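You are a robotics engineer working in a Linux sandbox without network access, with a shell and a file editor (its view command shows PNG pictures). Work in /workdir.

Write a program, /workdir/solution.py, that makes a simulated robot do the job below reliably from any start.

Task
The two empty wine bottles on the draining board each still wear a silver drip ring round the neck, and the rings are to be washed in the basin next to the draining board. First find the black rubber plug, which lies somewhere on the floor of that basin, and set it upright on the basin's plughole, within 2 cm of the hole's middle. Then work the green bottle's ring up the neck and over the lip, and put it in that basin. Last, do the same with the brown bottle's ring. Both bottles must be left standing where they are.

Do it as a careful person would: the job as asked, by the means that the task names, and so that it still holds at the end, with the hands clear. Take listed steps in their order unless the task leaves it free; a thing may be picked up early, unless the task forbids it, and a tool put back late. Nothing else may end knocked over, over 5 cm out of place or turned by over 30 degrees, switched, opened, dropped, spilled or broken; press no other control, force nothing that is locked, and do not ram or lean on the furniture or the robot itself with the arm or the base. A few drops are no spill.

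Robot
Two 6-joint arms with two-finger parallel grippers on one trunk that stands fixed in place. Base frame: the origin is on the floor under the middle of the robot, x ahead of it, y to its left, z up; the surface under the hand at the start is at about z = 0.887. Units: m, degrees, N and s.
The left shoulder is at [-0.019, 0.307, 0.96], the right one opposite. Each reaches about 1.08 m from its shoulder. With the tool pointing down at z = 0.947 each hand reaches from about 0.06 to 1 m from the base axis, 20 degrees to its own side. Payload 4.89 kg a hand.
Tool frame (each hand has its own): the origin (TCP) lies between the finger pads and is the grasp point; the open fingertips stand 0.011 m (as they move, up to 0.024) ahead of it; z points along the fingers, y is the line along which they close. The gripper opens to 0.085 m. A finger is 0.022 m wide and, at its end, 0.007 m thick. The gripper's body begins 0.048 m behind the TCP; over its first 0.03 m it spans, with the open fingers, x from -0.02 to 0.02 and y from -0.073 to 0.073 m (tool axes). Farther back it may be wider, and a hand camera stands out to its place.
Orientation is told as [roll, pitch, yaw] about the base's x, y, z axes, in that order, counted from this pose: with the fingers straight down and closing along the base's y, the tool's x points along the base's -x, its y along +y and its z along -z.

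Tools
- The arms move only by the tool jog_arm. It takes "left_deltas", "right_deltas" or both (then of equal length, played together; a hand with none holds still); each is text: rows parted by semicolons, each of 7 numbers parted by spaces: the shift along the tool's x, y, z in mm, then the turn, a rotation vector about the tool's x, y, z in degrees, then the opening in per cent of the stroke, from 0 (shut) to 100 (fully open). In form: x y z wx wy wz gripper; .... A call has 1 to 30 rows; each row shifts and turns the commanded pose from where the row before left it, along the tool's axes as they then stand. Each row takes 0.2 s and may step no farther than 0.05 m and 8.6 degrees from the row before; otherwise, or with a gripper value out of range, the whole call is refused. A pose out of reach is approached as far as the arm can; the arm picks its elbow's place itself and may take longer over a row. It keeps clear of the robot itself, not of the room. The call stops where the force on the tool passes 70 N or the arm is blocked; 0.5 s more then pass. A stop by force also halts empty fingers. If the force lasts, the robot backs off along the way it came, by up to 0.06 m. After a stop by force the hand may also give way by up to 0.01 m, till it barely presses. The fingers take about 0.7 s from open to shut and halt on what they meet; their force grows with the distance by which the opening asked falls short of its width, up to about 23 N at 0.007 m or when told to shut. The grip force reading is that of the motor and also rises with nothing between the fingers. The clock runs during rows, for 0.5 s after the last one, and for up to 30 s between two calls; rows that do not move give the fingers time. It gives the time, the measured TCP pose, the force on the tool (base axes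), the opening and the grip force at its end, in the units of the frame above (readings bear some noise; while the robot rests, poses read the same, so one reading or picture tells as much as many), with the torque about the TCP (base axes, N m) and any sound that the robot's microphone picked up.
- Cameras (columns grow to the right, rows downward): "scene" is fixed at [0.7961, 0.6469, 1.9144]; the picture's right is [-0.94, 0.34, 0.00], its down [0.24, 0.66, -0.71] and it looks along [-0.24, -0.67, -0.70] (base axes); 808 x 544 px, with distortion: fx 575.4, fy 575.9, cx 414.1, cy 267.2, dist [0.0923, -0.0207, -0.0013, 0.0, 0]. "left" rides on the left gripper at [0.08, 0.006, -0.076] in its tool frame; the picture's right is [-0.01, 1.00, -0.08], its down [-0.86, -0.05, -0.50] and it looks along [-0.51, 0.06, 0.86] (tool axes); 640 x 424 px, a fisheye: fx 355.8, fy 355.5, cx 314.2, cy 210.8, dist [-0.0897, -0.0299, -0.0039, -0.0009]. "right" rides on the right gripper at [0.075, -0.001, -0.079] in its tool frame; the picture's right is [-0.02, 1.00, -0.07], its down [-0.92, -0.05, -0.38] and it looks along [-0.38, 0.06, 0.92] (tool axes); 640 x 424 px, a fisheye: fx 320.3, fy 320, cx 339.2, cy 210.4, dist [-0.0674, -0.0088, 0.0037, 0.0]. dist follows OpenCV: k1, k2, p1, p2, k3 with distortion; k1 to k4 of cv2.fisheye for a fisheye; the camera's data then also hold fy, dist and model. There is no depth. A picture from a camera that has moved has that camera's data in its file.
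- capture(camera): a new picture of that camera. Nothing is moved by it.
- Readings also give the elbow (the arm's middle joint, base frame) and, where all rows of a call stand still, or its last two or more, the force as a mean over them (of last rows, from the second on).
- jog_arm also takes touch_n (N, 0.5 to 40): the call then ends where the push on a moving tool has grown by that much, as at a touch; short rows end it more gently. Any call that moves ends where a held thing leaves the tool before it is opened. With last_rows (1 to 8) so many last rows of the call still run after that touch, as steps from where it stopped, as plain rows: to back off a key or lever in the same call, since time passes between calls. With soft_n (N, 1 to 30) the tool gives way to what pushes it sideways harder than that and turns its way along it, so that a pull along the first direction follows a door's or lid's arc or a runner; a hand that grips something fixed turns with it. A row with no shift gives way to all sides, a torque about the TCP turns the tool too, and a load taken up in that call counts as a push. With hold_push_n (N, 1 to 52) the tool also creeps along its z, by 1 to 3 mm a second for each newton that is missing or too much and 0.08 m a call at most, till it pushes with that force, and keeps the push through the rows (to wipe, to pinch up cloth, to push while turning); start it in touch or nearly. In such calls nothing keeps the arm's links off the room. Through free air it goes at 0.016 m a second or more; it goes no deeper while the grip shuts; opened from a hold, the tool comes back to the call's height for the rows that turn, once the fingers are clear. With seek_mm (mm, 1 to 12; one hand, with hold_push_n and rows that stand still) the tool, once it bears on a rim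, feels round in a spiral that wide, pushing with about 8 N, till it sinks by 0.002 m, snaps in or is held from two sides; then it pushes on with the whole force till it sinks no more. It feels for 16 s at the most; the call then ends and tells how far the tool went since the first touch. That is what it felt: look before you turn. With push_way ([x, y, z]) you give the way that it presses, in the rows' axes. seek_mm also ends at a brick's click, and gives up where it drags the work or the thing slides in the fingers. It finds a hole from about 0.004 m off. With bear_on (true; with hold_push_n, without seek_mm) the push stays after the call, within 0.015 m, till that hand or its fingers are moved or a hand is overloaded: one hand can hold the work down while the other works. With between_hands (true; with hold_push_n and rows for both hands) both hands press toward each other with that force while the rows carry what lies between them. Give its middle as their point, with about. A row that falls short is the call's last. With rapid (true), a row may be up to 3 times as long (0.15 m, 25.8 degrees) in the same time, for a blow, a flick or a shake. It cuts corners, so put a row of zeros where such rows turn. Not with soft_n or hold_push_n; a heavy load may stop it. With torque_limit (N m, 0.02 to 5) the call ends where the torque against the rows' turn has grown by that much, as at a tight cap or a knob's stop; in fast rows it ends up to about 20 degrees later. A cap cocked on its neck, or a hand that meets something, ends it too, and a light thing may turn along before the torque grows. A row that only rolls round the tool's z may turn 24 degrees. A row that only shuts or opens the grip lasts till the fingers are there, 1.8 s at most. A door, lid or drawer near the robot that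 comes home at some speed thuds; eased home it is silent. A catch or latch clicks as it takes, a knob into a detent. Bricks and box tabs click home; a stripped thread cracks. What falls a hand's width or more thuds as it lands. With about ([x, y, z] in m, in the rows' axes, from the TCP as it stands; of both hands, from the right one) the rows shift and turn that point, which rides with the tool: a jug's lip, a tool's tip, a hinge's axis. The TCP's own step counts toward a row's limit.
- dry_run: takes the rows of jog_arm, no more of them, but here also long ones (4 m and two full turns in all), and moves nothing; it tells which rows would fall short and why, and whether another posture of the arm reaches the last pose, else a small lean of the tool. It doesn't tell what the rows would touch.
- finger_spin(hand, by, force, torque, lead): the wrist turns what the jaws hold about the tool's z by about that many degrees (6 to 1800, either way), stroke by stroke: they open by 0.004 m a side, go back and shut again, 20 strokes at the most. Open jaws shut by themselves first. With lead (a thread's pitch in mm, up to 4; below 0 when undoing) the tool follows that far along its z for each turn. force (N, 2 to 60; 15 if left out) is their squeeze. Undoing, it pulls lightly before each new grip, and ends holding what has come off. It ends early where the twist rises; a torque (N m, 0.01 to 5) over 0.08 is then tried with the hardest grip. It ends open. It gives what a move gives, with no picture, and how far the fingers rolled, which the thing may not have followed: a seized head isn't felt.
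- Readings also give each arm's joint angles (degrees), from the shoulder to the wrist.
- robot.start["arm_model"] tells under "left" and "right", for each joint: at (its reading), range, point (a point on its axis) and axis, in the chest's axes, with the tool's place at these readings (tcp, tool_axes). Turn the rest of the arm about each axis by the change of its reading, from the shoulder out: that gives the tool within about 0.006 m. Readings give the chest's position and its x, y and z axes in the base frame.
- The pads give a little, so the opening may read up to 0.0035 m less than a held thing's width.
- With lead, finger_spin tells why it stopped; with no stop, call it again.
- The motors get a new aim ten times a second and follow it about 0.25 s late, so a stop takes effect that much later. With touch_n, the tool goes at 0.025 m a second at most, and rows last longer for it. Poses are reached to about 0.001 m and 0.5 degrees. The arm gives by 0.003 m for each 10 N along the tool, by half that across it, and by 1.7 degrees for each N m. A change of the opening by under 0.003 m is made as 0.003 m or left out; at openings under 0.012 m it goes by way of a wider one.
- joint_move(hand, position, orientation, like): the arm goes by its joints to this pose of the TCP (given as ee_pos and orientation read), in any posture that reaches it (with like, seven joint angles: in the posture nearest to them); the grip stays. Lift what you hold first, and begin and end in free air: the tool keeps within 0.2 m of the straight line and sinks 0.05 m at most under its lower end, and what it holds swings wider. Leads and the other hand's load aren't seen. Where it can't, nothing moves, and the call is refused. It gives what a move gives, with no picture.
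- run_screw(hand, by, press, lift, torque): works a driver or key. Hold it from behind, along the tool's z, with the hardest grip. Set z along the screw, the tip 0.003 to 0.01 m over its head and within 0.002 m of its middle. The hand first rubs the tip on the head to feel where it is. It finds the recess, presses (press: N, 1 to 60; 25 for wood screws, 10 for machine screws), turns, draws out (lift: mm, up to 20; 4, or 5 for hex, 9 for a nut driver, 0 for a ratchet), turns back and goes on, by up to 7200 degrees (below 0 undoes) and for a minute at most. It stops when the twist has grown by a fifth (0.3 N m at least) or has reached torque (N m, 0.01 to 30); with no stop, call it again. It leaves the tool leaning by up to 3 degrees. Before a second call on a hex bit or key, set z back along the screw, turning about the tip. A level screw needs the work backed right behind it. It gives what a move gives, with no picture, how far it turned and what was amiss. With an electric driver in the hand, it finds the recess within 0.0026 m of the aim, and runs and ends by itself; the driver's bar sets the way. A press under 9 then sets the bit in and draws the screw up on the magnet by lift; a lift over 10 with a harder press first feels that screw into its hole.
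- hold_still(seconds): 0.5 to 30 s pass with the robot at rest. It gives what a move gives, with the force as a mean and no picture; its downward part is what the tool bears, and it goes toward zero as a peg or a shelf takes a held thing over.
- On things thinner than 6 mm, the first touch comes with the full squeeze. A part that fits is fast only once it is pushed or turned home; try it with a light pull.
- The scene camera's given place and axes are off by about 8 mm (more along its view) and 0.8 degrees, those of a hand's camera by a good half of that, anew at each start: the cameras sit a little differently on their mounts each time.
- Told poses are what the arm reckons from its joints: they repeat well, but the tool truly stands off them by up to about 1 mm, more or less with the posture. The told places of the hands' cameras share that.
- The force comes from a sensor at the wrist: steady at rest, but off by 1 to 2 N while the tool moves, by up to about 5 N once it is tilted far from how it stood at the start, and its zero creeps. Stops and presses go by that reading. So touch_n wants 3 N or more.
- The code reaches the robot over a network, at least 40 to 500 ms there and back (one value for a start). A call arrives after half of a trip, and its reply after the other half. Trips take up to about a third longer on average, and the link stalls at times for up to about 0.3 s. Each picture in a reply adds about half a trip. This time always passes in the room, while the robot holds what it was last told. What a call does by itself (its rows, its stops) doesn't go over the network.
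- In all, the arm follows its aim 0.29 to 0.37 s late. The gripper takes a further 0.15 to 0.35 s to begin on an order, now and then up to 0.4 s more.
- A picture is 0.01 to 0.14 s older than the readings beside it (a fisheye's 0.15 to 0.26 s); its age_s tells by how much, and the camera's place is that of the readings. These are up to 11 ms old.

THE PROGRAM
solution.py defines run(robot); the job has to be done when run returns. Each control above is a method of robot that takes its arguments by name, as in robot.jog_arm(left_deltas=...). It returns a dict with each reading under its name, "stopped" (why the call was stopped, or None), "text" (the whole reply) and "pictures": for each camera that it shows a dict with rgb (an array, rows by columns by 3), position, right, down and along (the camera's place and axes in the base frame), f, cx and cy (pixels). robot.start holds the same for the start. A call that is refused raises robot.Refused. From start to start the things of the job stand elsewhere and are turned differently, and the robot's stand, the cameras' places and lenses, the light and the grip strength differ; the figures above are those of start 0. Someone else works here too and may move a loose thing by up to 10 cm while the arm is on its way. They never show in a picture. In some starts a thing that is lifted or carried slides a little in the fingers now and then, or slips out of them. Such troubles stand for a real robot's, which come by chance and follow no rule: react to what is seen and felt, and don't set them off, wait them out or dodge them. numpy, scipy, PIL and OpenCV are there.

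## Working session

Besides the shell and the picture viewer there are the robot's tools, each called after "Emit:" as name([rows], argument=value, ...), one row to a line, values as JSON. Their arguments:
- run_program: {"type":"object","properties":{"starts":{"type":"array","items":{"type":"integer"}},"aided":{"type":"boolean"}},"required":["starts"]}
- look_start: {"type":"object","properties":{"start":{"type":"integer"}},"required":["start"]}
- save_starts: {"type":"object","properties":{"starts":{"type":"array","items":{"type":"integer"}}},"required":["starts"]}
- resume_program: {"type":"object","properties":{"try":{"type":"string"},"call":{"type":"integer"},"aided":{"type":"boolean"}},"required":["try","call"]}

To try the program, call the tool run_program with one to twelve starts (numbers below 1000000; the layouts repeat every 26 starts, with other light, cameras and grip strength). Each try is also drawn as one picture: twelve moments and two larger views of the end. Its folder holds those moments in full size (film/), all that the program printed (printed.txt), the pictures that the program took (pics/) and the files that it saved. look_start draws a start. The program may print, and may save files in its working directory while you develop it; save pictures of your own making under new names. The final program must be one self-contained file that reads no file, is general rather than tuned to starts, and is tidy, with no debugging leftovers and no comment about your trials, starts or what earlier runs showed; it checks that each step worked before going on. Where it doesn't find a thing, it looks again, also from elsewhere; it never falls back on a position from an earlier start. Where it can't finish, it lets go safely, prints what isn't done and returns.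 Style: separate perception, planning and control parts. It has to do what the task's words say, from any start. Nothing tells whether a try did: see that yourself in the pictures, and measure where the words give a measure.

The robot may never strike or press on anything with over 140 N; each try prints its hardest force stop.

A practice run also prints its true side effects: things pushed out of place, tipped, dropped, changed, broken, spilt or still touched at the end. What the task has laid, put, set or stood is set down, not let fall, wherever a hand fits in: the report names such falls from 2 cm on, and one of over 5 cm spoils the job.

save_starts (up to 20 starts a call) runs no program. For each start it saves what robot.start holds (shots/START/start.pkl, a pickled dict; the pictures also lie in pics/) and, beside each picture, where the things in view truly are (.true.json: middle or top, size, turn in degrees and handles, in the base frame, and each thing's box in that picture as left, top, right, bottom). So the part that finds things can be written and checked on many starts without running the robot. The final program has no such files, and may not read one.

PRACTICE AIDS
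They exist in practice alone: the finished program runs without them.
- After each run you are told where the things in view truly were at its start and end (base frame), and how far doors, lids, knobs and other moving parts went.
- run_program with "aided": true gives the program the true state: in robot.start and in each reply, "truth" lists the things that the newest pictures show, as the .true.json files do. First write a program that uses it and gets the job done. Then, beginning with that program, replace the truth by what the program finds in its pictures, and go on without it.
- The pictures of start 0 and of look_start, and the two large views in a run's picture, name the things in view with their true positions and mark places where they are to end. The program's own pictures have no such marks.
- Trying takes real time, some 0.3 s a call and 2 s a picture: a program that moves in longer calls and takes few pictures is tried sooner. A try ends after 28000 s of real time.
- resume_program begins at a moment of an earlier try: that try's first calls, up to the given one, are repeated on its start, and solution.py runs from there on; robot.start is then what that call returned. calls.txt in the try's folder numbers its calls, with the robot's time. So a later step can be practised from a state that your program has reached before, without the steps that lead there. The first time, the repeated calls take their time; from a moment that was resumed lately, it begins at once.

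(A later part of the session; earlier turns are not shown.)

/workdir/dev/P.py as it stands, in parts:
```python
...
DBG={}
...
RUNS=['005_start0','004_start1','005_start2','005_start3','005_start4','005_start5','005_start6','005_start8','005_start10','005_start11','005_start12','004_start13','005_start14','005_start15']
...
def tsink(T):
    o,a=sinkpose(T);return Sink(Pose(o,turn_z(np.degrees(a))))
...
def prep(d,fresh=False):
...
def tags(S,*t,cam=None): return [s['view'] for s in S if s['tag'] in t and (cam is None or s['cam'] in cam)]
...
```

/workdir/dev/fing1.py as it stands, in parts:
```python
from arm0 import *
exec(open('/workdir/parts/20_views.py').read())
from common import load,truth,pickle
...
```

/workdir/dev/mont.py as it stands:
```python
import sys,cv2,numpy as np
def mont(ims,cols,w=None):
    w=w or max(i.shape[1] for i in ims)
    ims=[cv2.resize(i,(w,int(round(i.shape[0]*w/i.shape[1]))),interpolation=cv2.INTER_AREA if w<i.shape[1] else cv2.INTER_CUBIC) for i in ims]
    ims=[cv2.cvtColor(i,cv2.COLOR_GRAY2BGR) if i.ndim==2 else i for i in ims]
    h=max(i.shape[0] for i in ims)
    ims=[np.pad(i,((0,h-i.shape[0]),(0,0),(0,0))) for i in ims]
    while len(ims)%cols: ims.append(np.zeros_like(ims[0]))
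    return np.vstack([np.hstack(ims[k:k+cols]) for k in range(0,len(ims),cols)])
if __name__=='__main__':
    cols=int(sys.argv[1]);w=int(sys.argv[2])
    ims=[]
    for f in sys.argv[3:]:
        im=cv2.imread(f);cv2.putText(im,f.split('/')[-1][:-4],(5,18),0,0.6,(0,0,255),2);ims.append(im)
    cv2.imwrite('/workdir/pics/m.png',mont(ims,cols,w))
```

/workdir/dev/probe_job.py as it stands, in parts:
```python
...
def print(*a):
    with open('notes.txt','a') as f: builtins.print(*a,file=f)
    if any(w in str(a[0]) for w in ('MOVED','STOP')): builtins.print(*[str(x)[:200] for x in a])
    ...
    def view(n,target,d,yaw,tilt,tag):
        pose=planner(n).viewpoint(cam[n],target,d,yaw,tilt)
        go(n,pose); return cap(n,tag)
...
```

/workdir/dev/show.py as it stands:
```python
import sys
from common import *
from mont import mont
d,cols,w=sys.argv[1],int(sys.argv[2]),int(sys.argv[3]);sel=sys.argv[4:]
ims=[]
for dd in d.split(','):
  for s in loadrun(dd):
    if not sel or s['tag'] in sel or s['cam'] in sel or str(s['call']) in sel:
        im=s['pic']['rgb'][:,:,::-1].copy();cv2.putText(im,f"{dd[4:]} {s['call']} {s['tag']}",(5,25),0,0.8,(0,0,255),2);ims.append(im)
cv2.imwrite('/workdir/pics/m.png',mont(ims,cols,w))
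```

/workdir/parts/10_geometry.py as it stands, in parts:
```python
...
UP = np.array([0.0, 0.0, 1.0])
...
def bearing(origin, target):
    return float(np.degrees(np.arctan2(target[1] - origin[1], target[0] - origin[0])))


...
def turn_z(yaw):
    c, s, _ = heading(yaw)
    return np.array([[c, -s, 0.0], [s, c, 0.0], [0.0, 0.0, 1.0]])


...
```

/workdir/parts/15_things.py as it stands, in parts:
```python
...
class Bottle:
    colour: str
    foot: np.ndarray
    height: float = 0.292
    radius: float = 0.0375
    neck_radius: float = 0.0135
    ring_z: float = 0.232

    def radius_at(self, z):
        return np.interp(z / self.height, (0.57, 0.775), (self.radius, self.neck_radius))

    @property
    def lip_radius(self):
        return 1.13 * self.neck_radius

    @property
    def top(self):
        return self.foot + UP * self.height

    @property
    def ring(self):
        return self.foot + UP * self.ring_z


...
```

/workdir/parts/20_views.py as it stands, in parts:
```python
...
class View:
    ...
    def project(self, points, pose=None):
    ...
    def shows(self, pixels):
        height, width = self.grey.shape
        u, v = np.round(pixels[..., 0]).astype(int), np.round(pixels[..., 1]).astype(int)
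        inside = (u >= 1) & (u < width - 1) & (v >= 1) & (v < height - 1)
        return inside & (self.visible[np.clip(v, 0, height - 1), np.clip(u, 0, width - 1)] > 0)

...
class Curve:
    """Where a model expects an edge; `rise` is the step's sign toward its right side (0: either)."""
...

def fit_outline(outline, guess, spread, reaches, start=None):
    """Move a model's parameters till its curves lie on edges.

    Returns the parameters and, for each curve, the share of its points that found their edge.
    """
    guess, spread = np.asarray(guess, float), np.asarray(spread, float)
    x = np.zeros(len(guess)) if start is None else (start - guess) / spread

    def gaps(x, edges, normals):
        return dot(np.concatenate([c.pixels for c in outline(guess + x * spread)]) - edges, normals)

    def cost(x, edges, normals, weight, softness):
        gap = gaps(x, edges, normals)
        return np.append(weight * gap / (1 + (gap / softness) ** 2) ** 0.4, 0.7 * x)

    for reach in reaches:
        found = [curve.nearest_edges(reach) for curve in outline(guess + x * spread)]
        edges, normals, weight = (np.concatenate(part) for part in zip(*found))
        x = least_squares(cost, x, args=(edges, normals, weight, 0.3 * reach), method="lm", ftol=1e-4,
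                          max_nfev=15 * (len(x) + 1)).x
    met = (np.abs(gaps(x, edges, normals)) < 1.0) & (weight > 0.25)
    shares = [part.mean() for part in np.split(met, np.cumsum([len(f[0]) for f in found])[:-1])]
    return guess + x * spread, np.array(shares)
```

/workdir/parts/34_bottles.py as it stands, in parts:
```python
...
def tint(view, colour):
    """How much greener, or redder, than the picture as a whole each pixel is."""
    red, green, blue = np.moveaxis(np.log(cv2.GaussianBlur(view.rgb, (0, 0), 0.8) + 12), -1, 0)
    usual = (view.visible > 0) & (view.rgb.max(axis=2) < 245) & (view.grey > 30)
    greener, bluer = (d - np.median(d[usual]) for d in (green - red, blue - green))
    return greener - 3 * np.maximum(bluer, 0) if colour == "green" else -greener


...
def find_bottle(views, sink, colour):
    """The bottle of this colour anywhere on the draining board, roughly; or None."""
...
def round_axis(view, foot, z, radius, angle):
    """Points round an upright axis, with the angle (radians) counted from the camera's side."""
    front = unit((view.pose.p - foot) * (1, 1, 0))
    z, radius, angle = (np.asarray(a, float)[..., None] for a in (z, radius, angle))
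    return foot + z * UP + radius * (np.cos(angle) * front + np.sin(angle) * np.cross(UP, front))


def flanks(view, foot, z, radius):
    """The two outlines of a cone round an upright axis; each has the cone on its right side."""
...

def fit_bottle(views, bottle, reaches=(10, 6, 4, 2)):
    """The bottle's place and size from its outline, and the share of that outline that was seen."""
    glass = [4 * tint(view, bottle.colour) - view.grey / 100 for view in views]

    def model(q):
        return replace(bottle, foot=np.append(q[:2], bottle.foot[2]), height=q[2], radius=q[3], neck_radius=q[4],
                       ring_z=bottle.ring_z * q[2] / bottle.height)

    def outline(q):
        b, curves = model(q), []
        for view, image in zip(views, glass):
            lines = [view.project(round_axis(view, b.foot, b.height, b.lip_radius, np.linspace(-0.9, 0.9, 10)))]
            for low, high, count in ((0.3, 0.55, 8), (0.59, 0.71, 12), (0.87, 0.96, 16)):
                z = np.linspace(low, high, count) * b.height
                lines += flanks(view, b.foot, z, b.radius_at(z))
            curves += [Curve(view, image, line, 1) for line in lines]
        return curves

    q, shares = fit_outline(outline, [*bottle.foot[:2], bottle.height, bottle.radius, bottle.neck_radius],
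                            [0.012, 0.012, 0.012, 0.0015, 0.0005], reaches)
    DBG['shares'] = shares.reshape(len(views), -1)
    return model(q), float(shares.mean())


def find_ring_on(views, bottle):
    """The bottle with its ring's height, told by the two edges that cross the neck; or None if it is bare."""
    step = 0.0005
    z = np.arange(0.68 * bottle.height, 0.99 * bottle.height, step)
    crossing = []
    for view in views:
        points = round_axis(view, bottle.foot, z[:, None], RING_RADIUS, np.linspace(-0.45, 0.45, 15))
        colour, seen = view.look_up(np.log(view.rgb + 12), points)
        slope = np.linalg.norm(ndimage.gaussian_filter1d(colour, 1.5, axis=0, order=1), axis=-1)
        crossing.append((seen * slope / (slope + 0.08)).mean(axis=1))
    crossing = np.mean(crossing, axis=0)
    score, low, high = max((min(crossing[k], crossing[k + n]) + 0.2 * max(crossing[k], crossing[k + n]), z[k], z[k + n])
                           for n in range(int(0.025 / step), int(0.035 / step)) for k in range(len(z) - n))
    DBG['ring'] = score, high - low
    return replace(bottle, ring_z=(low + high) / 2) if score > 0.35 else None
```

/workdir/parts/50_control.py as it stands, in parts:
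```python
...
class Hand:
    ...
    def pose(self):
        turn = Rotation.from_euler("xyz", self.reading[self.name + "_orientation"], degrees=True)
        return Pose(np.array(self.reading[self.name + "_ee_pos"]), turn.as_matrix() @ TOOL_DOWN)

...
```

```bash
cd /workdir && python - <<'EOF'
s=open('parts/34_bottles.py').read()
a=s.index("def fit_bottle");b=s.index("def find_ring_on")
s=s[:a]+'''def glass_image(view, colour):
    return 4 * tint(view, colour) - view.grey / 100


def bottle_outline(view, image, bottle, neck=(0.87, 0.96)):
    lines = [view.project(round_axis(view, bottle.foot, bottle.height, bottle.lip_radius, np.linspace(-0.9, 0.9, 10)))]
    for low, high, count in ((0.3, 0.55, 8), (0.59, 0.71, 12), (*neck, 16)):
        z = np.linspace(low, high, count) * bottle.height
        lines += flanks(view, bottle.foot, z, bottle.radius_at(z))
    return [Curve(view, image, line, 1) for line in lines]


def fit_bottle(views, bottle):
    """The bottle's place and size from its outline, and for each view the share of it that was seen."""
    images = [glass_image(view, bottle.colour) for view in views]

    def model(q):
        return replace(bottle, foot=np.append(q[:2], bottle.foot[2]), height=q[2], radius=q[3], neck_radius=q[4])

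    def outline(q):
        return [curve for view, image in zip(views, images) for curve in bottle_outline(view, image, model(q))]

    guess = np.array([*bottle.foot[:2], bottle.height, bottle.radius, bottle.neck_radius])
    fits = [fit_outline(outline, guess, [0.012, 0.012, 0.015, 0.0015, 0.0005], (10, 6, 4, 2),
                        guess + (0, 0, taller, 0, 0)) for taller in (0, 0.018, -0.012)]
    q, shares = max(fits, key=lambda fit: fit[1].mean())
    return model(q), shares.reshape(len(views), -1).mean(axis=1)


def bottle_shift(view, bottle, neck=(0.87, 0.96)):
    """How far a close view shows the bottle from its measured place; None if it isn't near there."""
    image = glass_image(view, bottle.colour)

    def outline(shift):
        return bottle_outline(view, image, replace(bottle, foot=bottle.foot + shift), neck)[1:]

    shift, shares = fit_outline(outline, np.zeros(3), [0.002, 0.002, 0.002], (24, 12, 6, 4), slack=3)
    in_sight = sum(view.shows(curve.pixels).mean() for curve in outline(shift))
    DBG['shift'] = shares.sum() / max(in_sight, 2), in_sight
    return shift if shares.sum() > 0.0 * max(in_sight, 2) else None


'''+s[b:]
s=s.replace("replace(bottle, ring_z=(low + high) / 2)","replace(bottle, ring_level=(low + high) / 2 / bottle.height)")
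open('parts/34_bottles.py','w').write(s)
s=open('parts/20_views.py').read()
s=s.replace("reaches, start=None):","reaches, start=None, slack=1.0):").replace("normals)) < 1.0)","normals)) < slack)").replace("that found their edge.","within `slack` pixels of an edge.")
open('parts/20_views.py','w').write(s)
s=open('parts/15_things.py').read()
s=s.replace("    ring_z: float = 0.232\n","    ring_level: float = 0.8\n").replace("UP * self.ring_z","UP * self.ring_level * self.height")
open('parts/15_things.py','w').write(s)
EOF
cat > dev/t_shift.py <<'EOF'
from P import *
np.set_printoptions(precision=1,suppress=True,linewidth=220,formatter={'float':lambda x:'%.1f'%x})
for d in RUNS[int(sys.argv[1])::2]:
    S,M=prep(d);sink=tsink(S[0]['truth']);t=time.time()
    for k,col in enumerate(('green','brown')):
        b=find_bottle(tags(S,'board'),sink,col);b,_=fit_bottle(tags(S,'board'),b)
        b,sh=fit_bottle(tags(S,'side%d'%k,'front%d'%k),b);out=[(100*sh).astype(int)]
        for tg,neck in (('near',(.87,.96)),('atring',(.87,.96)),('lift',(.78,.85))):
            ss=[s for s in S if s['tag']==tg+str(k)]
            if not ss: continue
            s=ss[0];R=turn_z(bearing(s['view'].pose.p,b.foot))
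            out+=['|',1000*bottle_shift(s['view'],b,neck)@R,int(100*DBG['shift'][0])]
            if tg!='near':
                x=bottle_shift(s['view'],replace(b,foot=b.foot-(R@(0.012,0,0) if tg=='atring' else 0.012*UP)),neck);out+=['m',1000*x@R,int(100*DBG['shift'][0])]
            bottle_shift(s['view'],replace(b,foot=b.foot+R@(0.03,0.06,0)),neck);out+=['x%d'%(100*DBG['shift'][0])]
        print(d[9:],col[0],*out)
EOF
cd dev; python t_shift.py 0 & python t_shift.py 1 >/tmp/b.txt; wait; cat /tmp/b.txt; python show.py 005_start4,005_start15 5 384 front1 near1 atring1 lift1
```

```text
0 g [75 47 84] | [0.3 -0.2 0.4] 90 x58 | [1.8 -0.8 1.2] 99 m [13.2 -0.8 1.1] 96 x55 | [0.7 -1.0 2.2] 92 m [0.8 -1.0 13.8] 93 x51
0 b [62 59 81] | [-1.5 -0.0 1.5] 91 x51 | [0.0 -0.5 2.6] 97 m [11.1 -0.4 2.6] 97 x55 | [-1.3 -0.7 3.4] 95 m [-1.3 -0.7 15.1] 95 x43
2 g [78 75 63] | [-1.9 0.2 1.4] 98 x43 | [-0.3 0.4 1.4] 94 m [11.4 0.4 1.2] 94 x47 | [-0.4 -0.8 3.6] 91 m [0.1 -0.7 15.0] 92 x63
2 b [90 83 86] | [-1.8 -0.4 1.7] 97 x52 | [-0.2 -0.9 1.7] 98 m [10.6 -0.9 1.5] 98 x67 | [0.1 0.2 1.8] 95 m [0.5 0.2 13.2] 90 x52
4 g [64 56 83] | [1.1 -0.3 0.6] 91 x39 | [-1.4 -0.5 0.5] 73 m [7.1 -0.6 0.1] 74 x49 | [-2.0 -0.2 -1.5] 74 m [-1.9 -0.2 9.4] 72 x41
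4 b [82 74 81] | [-1.2 -0.9 0.7] 96 x45 | [-0.8 -0.5 -0.8] 75 m [9.3 -0.8 -0.1] 71 x36 | [-0.2 -0.6 4.2] 97 m [-0.2 -0.6 15.9] 97 x54
6 g [70 56 50] | [-3.1 0.2 0.6] 90 x50 | [2.7 1.6 -0.7] 76 m [13.7 1.7 -0.6] 81 x56 | [-6.3 0.4 5.5] 96 m [-5.8 0.5 17.1] 94 x59
6 b [81 62 85] | [-1.6 -0.0 1.3] 98 x54 | [-2.2 -0.2 -1.4] 92 m [9.4 -0.2 -1.5] 93 x46 | [-1.9 -0.0 3.2] 100 m [-1.8 -0.0 14.9] 100 x38
10 g [78 85 83] | [-0.3 -0.1 1.3] 92 x53 | [-1.8 -0.2 2.6] 101 m [9.6 -0.2 2.4] 98 x52 | [-0.9 -0.5 4.2] 100 m [-0.5 -0.5 15.9] 100 x51
10 b [81 84 55] | [-3.5 0.1 0.7] 100 x52 | [-4.7 0.7 2.7] 100 m [5.2 0.8 2.3] 86 x38 | [-6.5 0.1 6.0] 100 m [-6.4 0.1 17.6] 100 x58
12 g [66 77 69] | [-1.4 -0.3 1.7] 100 x38 | [-2.5 -0.1 1.6] 94 m [9.1 -0.1 1.6] 95 x45 | [-2.9 -0.4 4.9] 100 m [-2.8 -0.4 16.6] 100 x54
12 b [64 83 27] | [-0.9 0.4 4.6] 96 x44 | [0.2 0.1 4.9] 98 m [8.5 0.2 4.2] 95 x42 | [-5.4 1.7 4.3] 82 m [-5.1 1.7 15.9] 84 x54
14 g [55 64 66] | [2.3 0.0 -0.2] 100 x43 | [1.3 0.4 3.3] 92 m [12.8 0.4 3.2] 89 x33 | [3.2 0.7 0.4] 97 m [3.4 0.7 12.0] 100 x43
14 b [69 94 92] | [-2.5 -0.0 2.3] 100 x61 | [-3.0 -0.2 2.7] 95 m [8.3 -0.1 2.7] 100 x51 | [-4.0 0.3 5.1] 100 m [-3.7 0.3 15.9] 95 x53
1 g [65 75] | [-2.5 0.7 1.5] 90 x58 | [-3.9 1.3 2.5] 83 m [7.7 1.3 2.7] 82 x63 | [-3.4 0.9 6.3] 89 m [-3.4 0.9 18.0] 89 x61
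1 b [93 88] | [-3.1 0.6 1.9] 100 x51 | [-3.7 0.7 3.1] 100 m [7.7 0.7 3.0] 100 x42 | [-5.1 0.7 2.5] 88 m [-4.9 0.6 14.1] 89 x50
3 g [73 78 77] | [-2.9 0.2 1.8] 92 x53 | [-2.7 0.7 2.1] 90 m [8.5 0.8 2.0] 92 x56 | [-2.2 0.5 4.7] 100 m [-2.0 0.5 16.4] 100 x58
3 b [52 79 75] | [2.8 0.5 0.5] 95 x57 | [1.8 0.6 1.0] 94 m [12.6 0.5 0.7] 94 x34 | [0.1 -0.1 3.2] 97 m [0.3 -0.0 14.8] 97 x50
5 g [66 68 75] | [1.1 0.1 1.4] 91 x67 | [-0.5 0.2 2.4] 83 m [11.0 0.2 2.1] 81 x58 | [0.3 0.4 4.1] 96 m [0.4 0.5 13.8] 84 x59
5 b [69 77 48] | [-1.0 -0.2 4.0] 86 x63 | [-0.6 -0.0 4.4] 94 m [11.0 -0.0 4.2] 92 x51 | [-6.2 0.2 2.9] 100 m [-6.1 0.2 14.8] 100 x52
8 g [75 26 94] | [0.2 -0.6 0.6] 100 x54 | [0.3 0.2 0.9] 76 m [10.9 0.2 0.7] 86 x52 | [0.3 -0.1 3.1] 97 m [0.4 -0.0 14.8] 97 x55
8 b [86 81 47] | [-3.1 0.1 3.9] 96 x45 | [-2.5 0.3 4.2] 97 m [7.9 0.3 3.9] 94 x46 | [-4.6 -0.8 4.3] 96 m [-4.7 -0.8 15.9] 93 x49
11 g [61 76 77] | [-0.5 0.2 1.3] 100 x51 | [-0.2 -0.1 2.9] 91 m [10.7 -0.2 3.1] 85 x49 | [-1.4 -0.1 4.7] 100 m [-1.2 -0.1 16.6] 100 x52
11 b [78 95 76] | [-2.5 0.1 2.6] 100 x58 | [-2.1 0.0 3.2] 100 m [9.4 0.0 3.0] 100 x61 | [-3.5 -0.2 5.4] 100 m [-3.1 -0.1 16.4] 100 x44
13 g [71 70] | [-2.4 1.2 0.2] 90 x62 | [-4.3 1.3 4.5] 88 m [7.4 1.3 4.5] 87 x54 | [-4.9 0.8 4.2] 86 m [-4.9 0.9 16.0] 86 x63
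13 b [83 79] | [-0.7 0.5 1.4] 91 x62 | [-2.2 0.8 1.7] 85 m [9.3 0.8 1.6] 85 x62 | [-2.1 0.5 3.2] 75 m [-2.1 0.5 14.8] 81 x59
15 g [85 77 76] | [-3.2 -0.1 0.0] 87 x43 | [-3.0 -0.1 1.2] 90 m [7.9 -0.2 0.8] 86 x32 | [-1.4 -0.1 4.1] 100 m [-1.2 -0.1 15.6] 100 x47
15 b [86 92 91] | [-2.2 0.3 1.0] 93 x61 | [-3.1 0.1 2.0] 81 m [7.5 -0.1 2.1] 84 x52 | [1.3 0.7 0.1] 80 m [2.4 0.8 11.4] 79 x46
```

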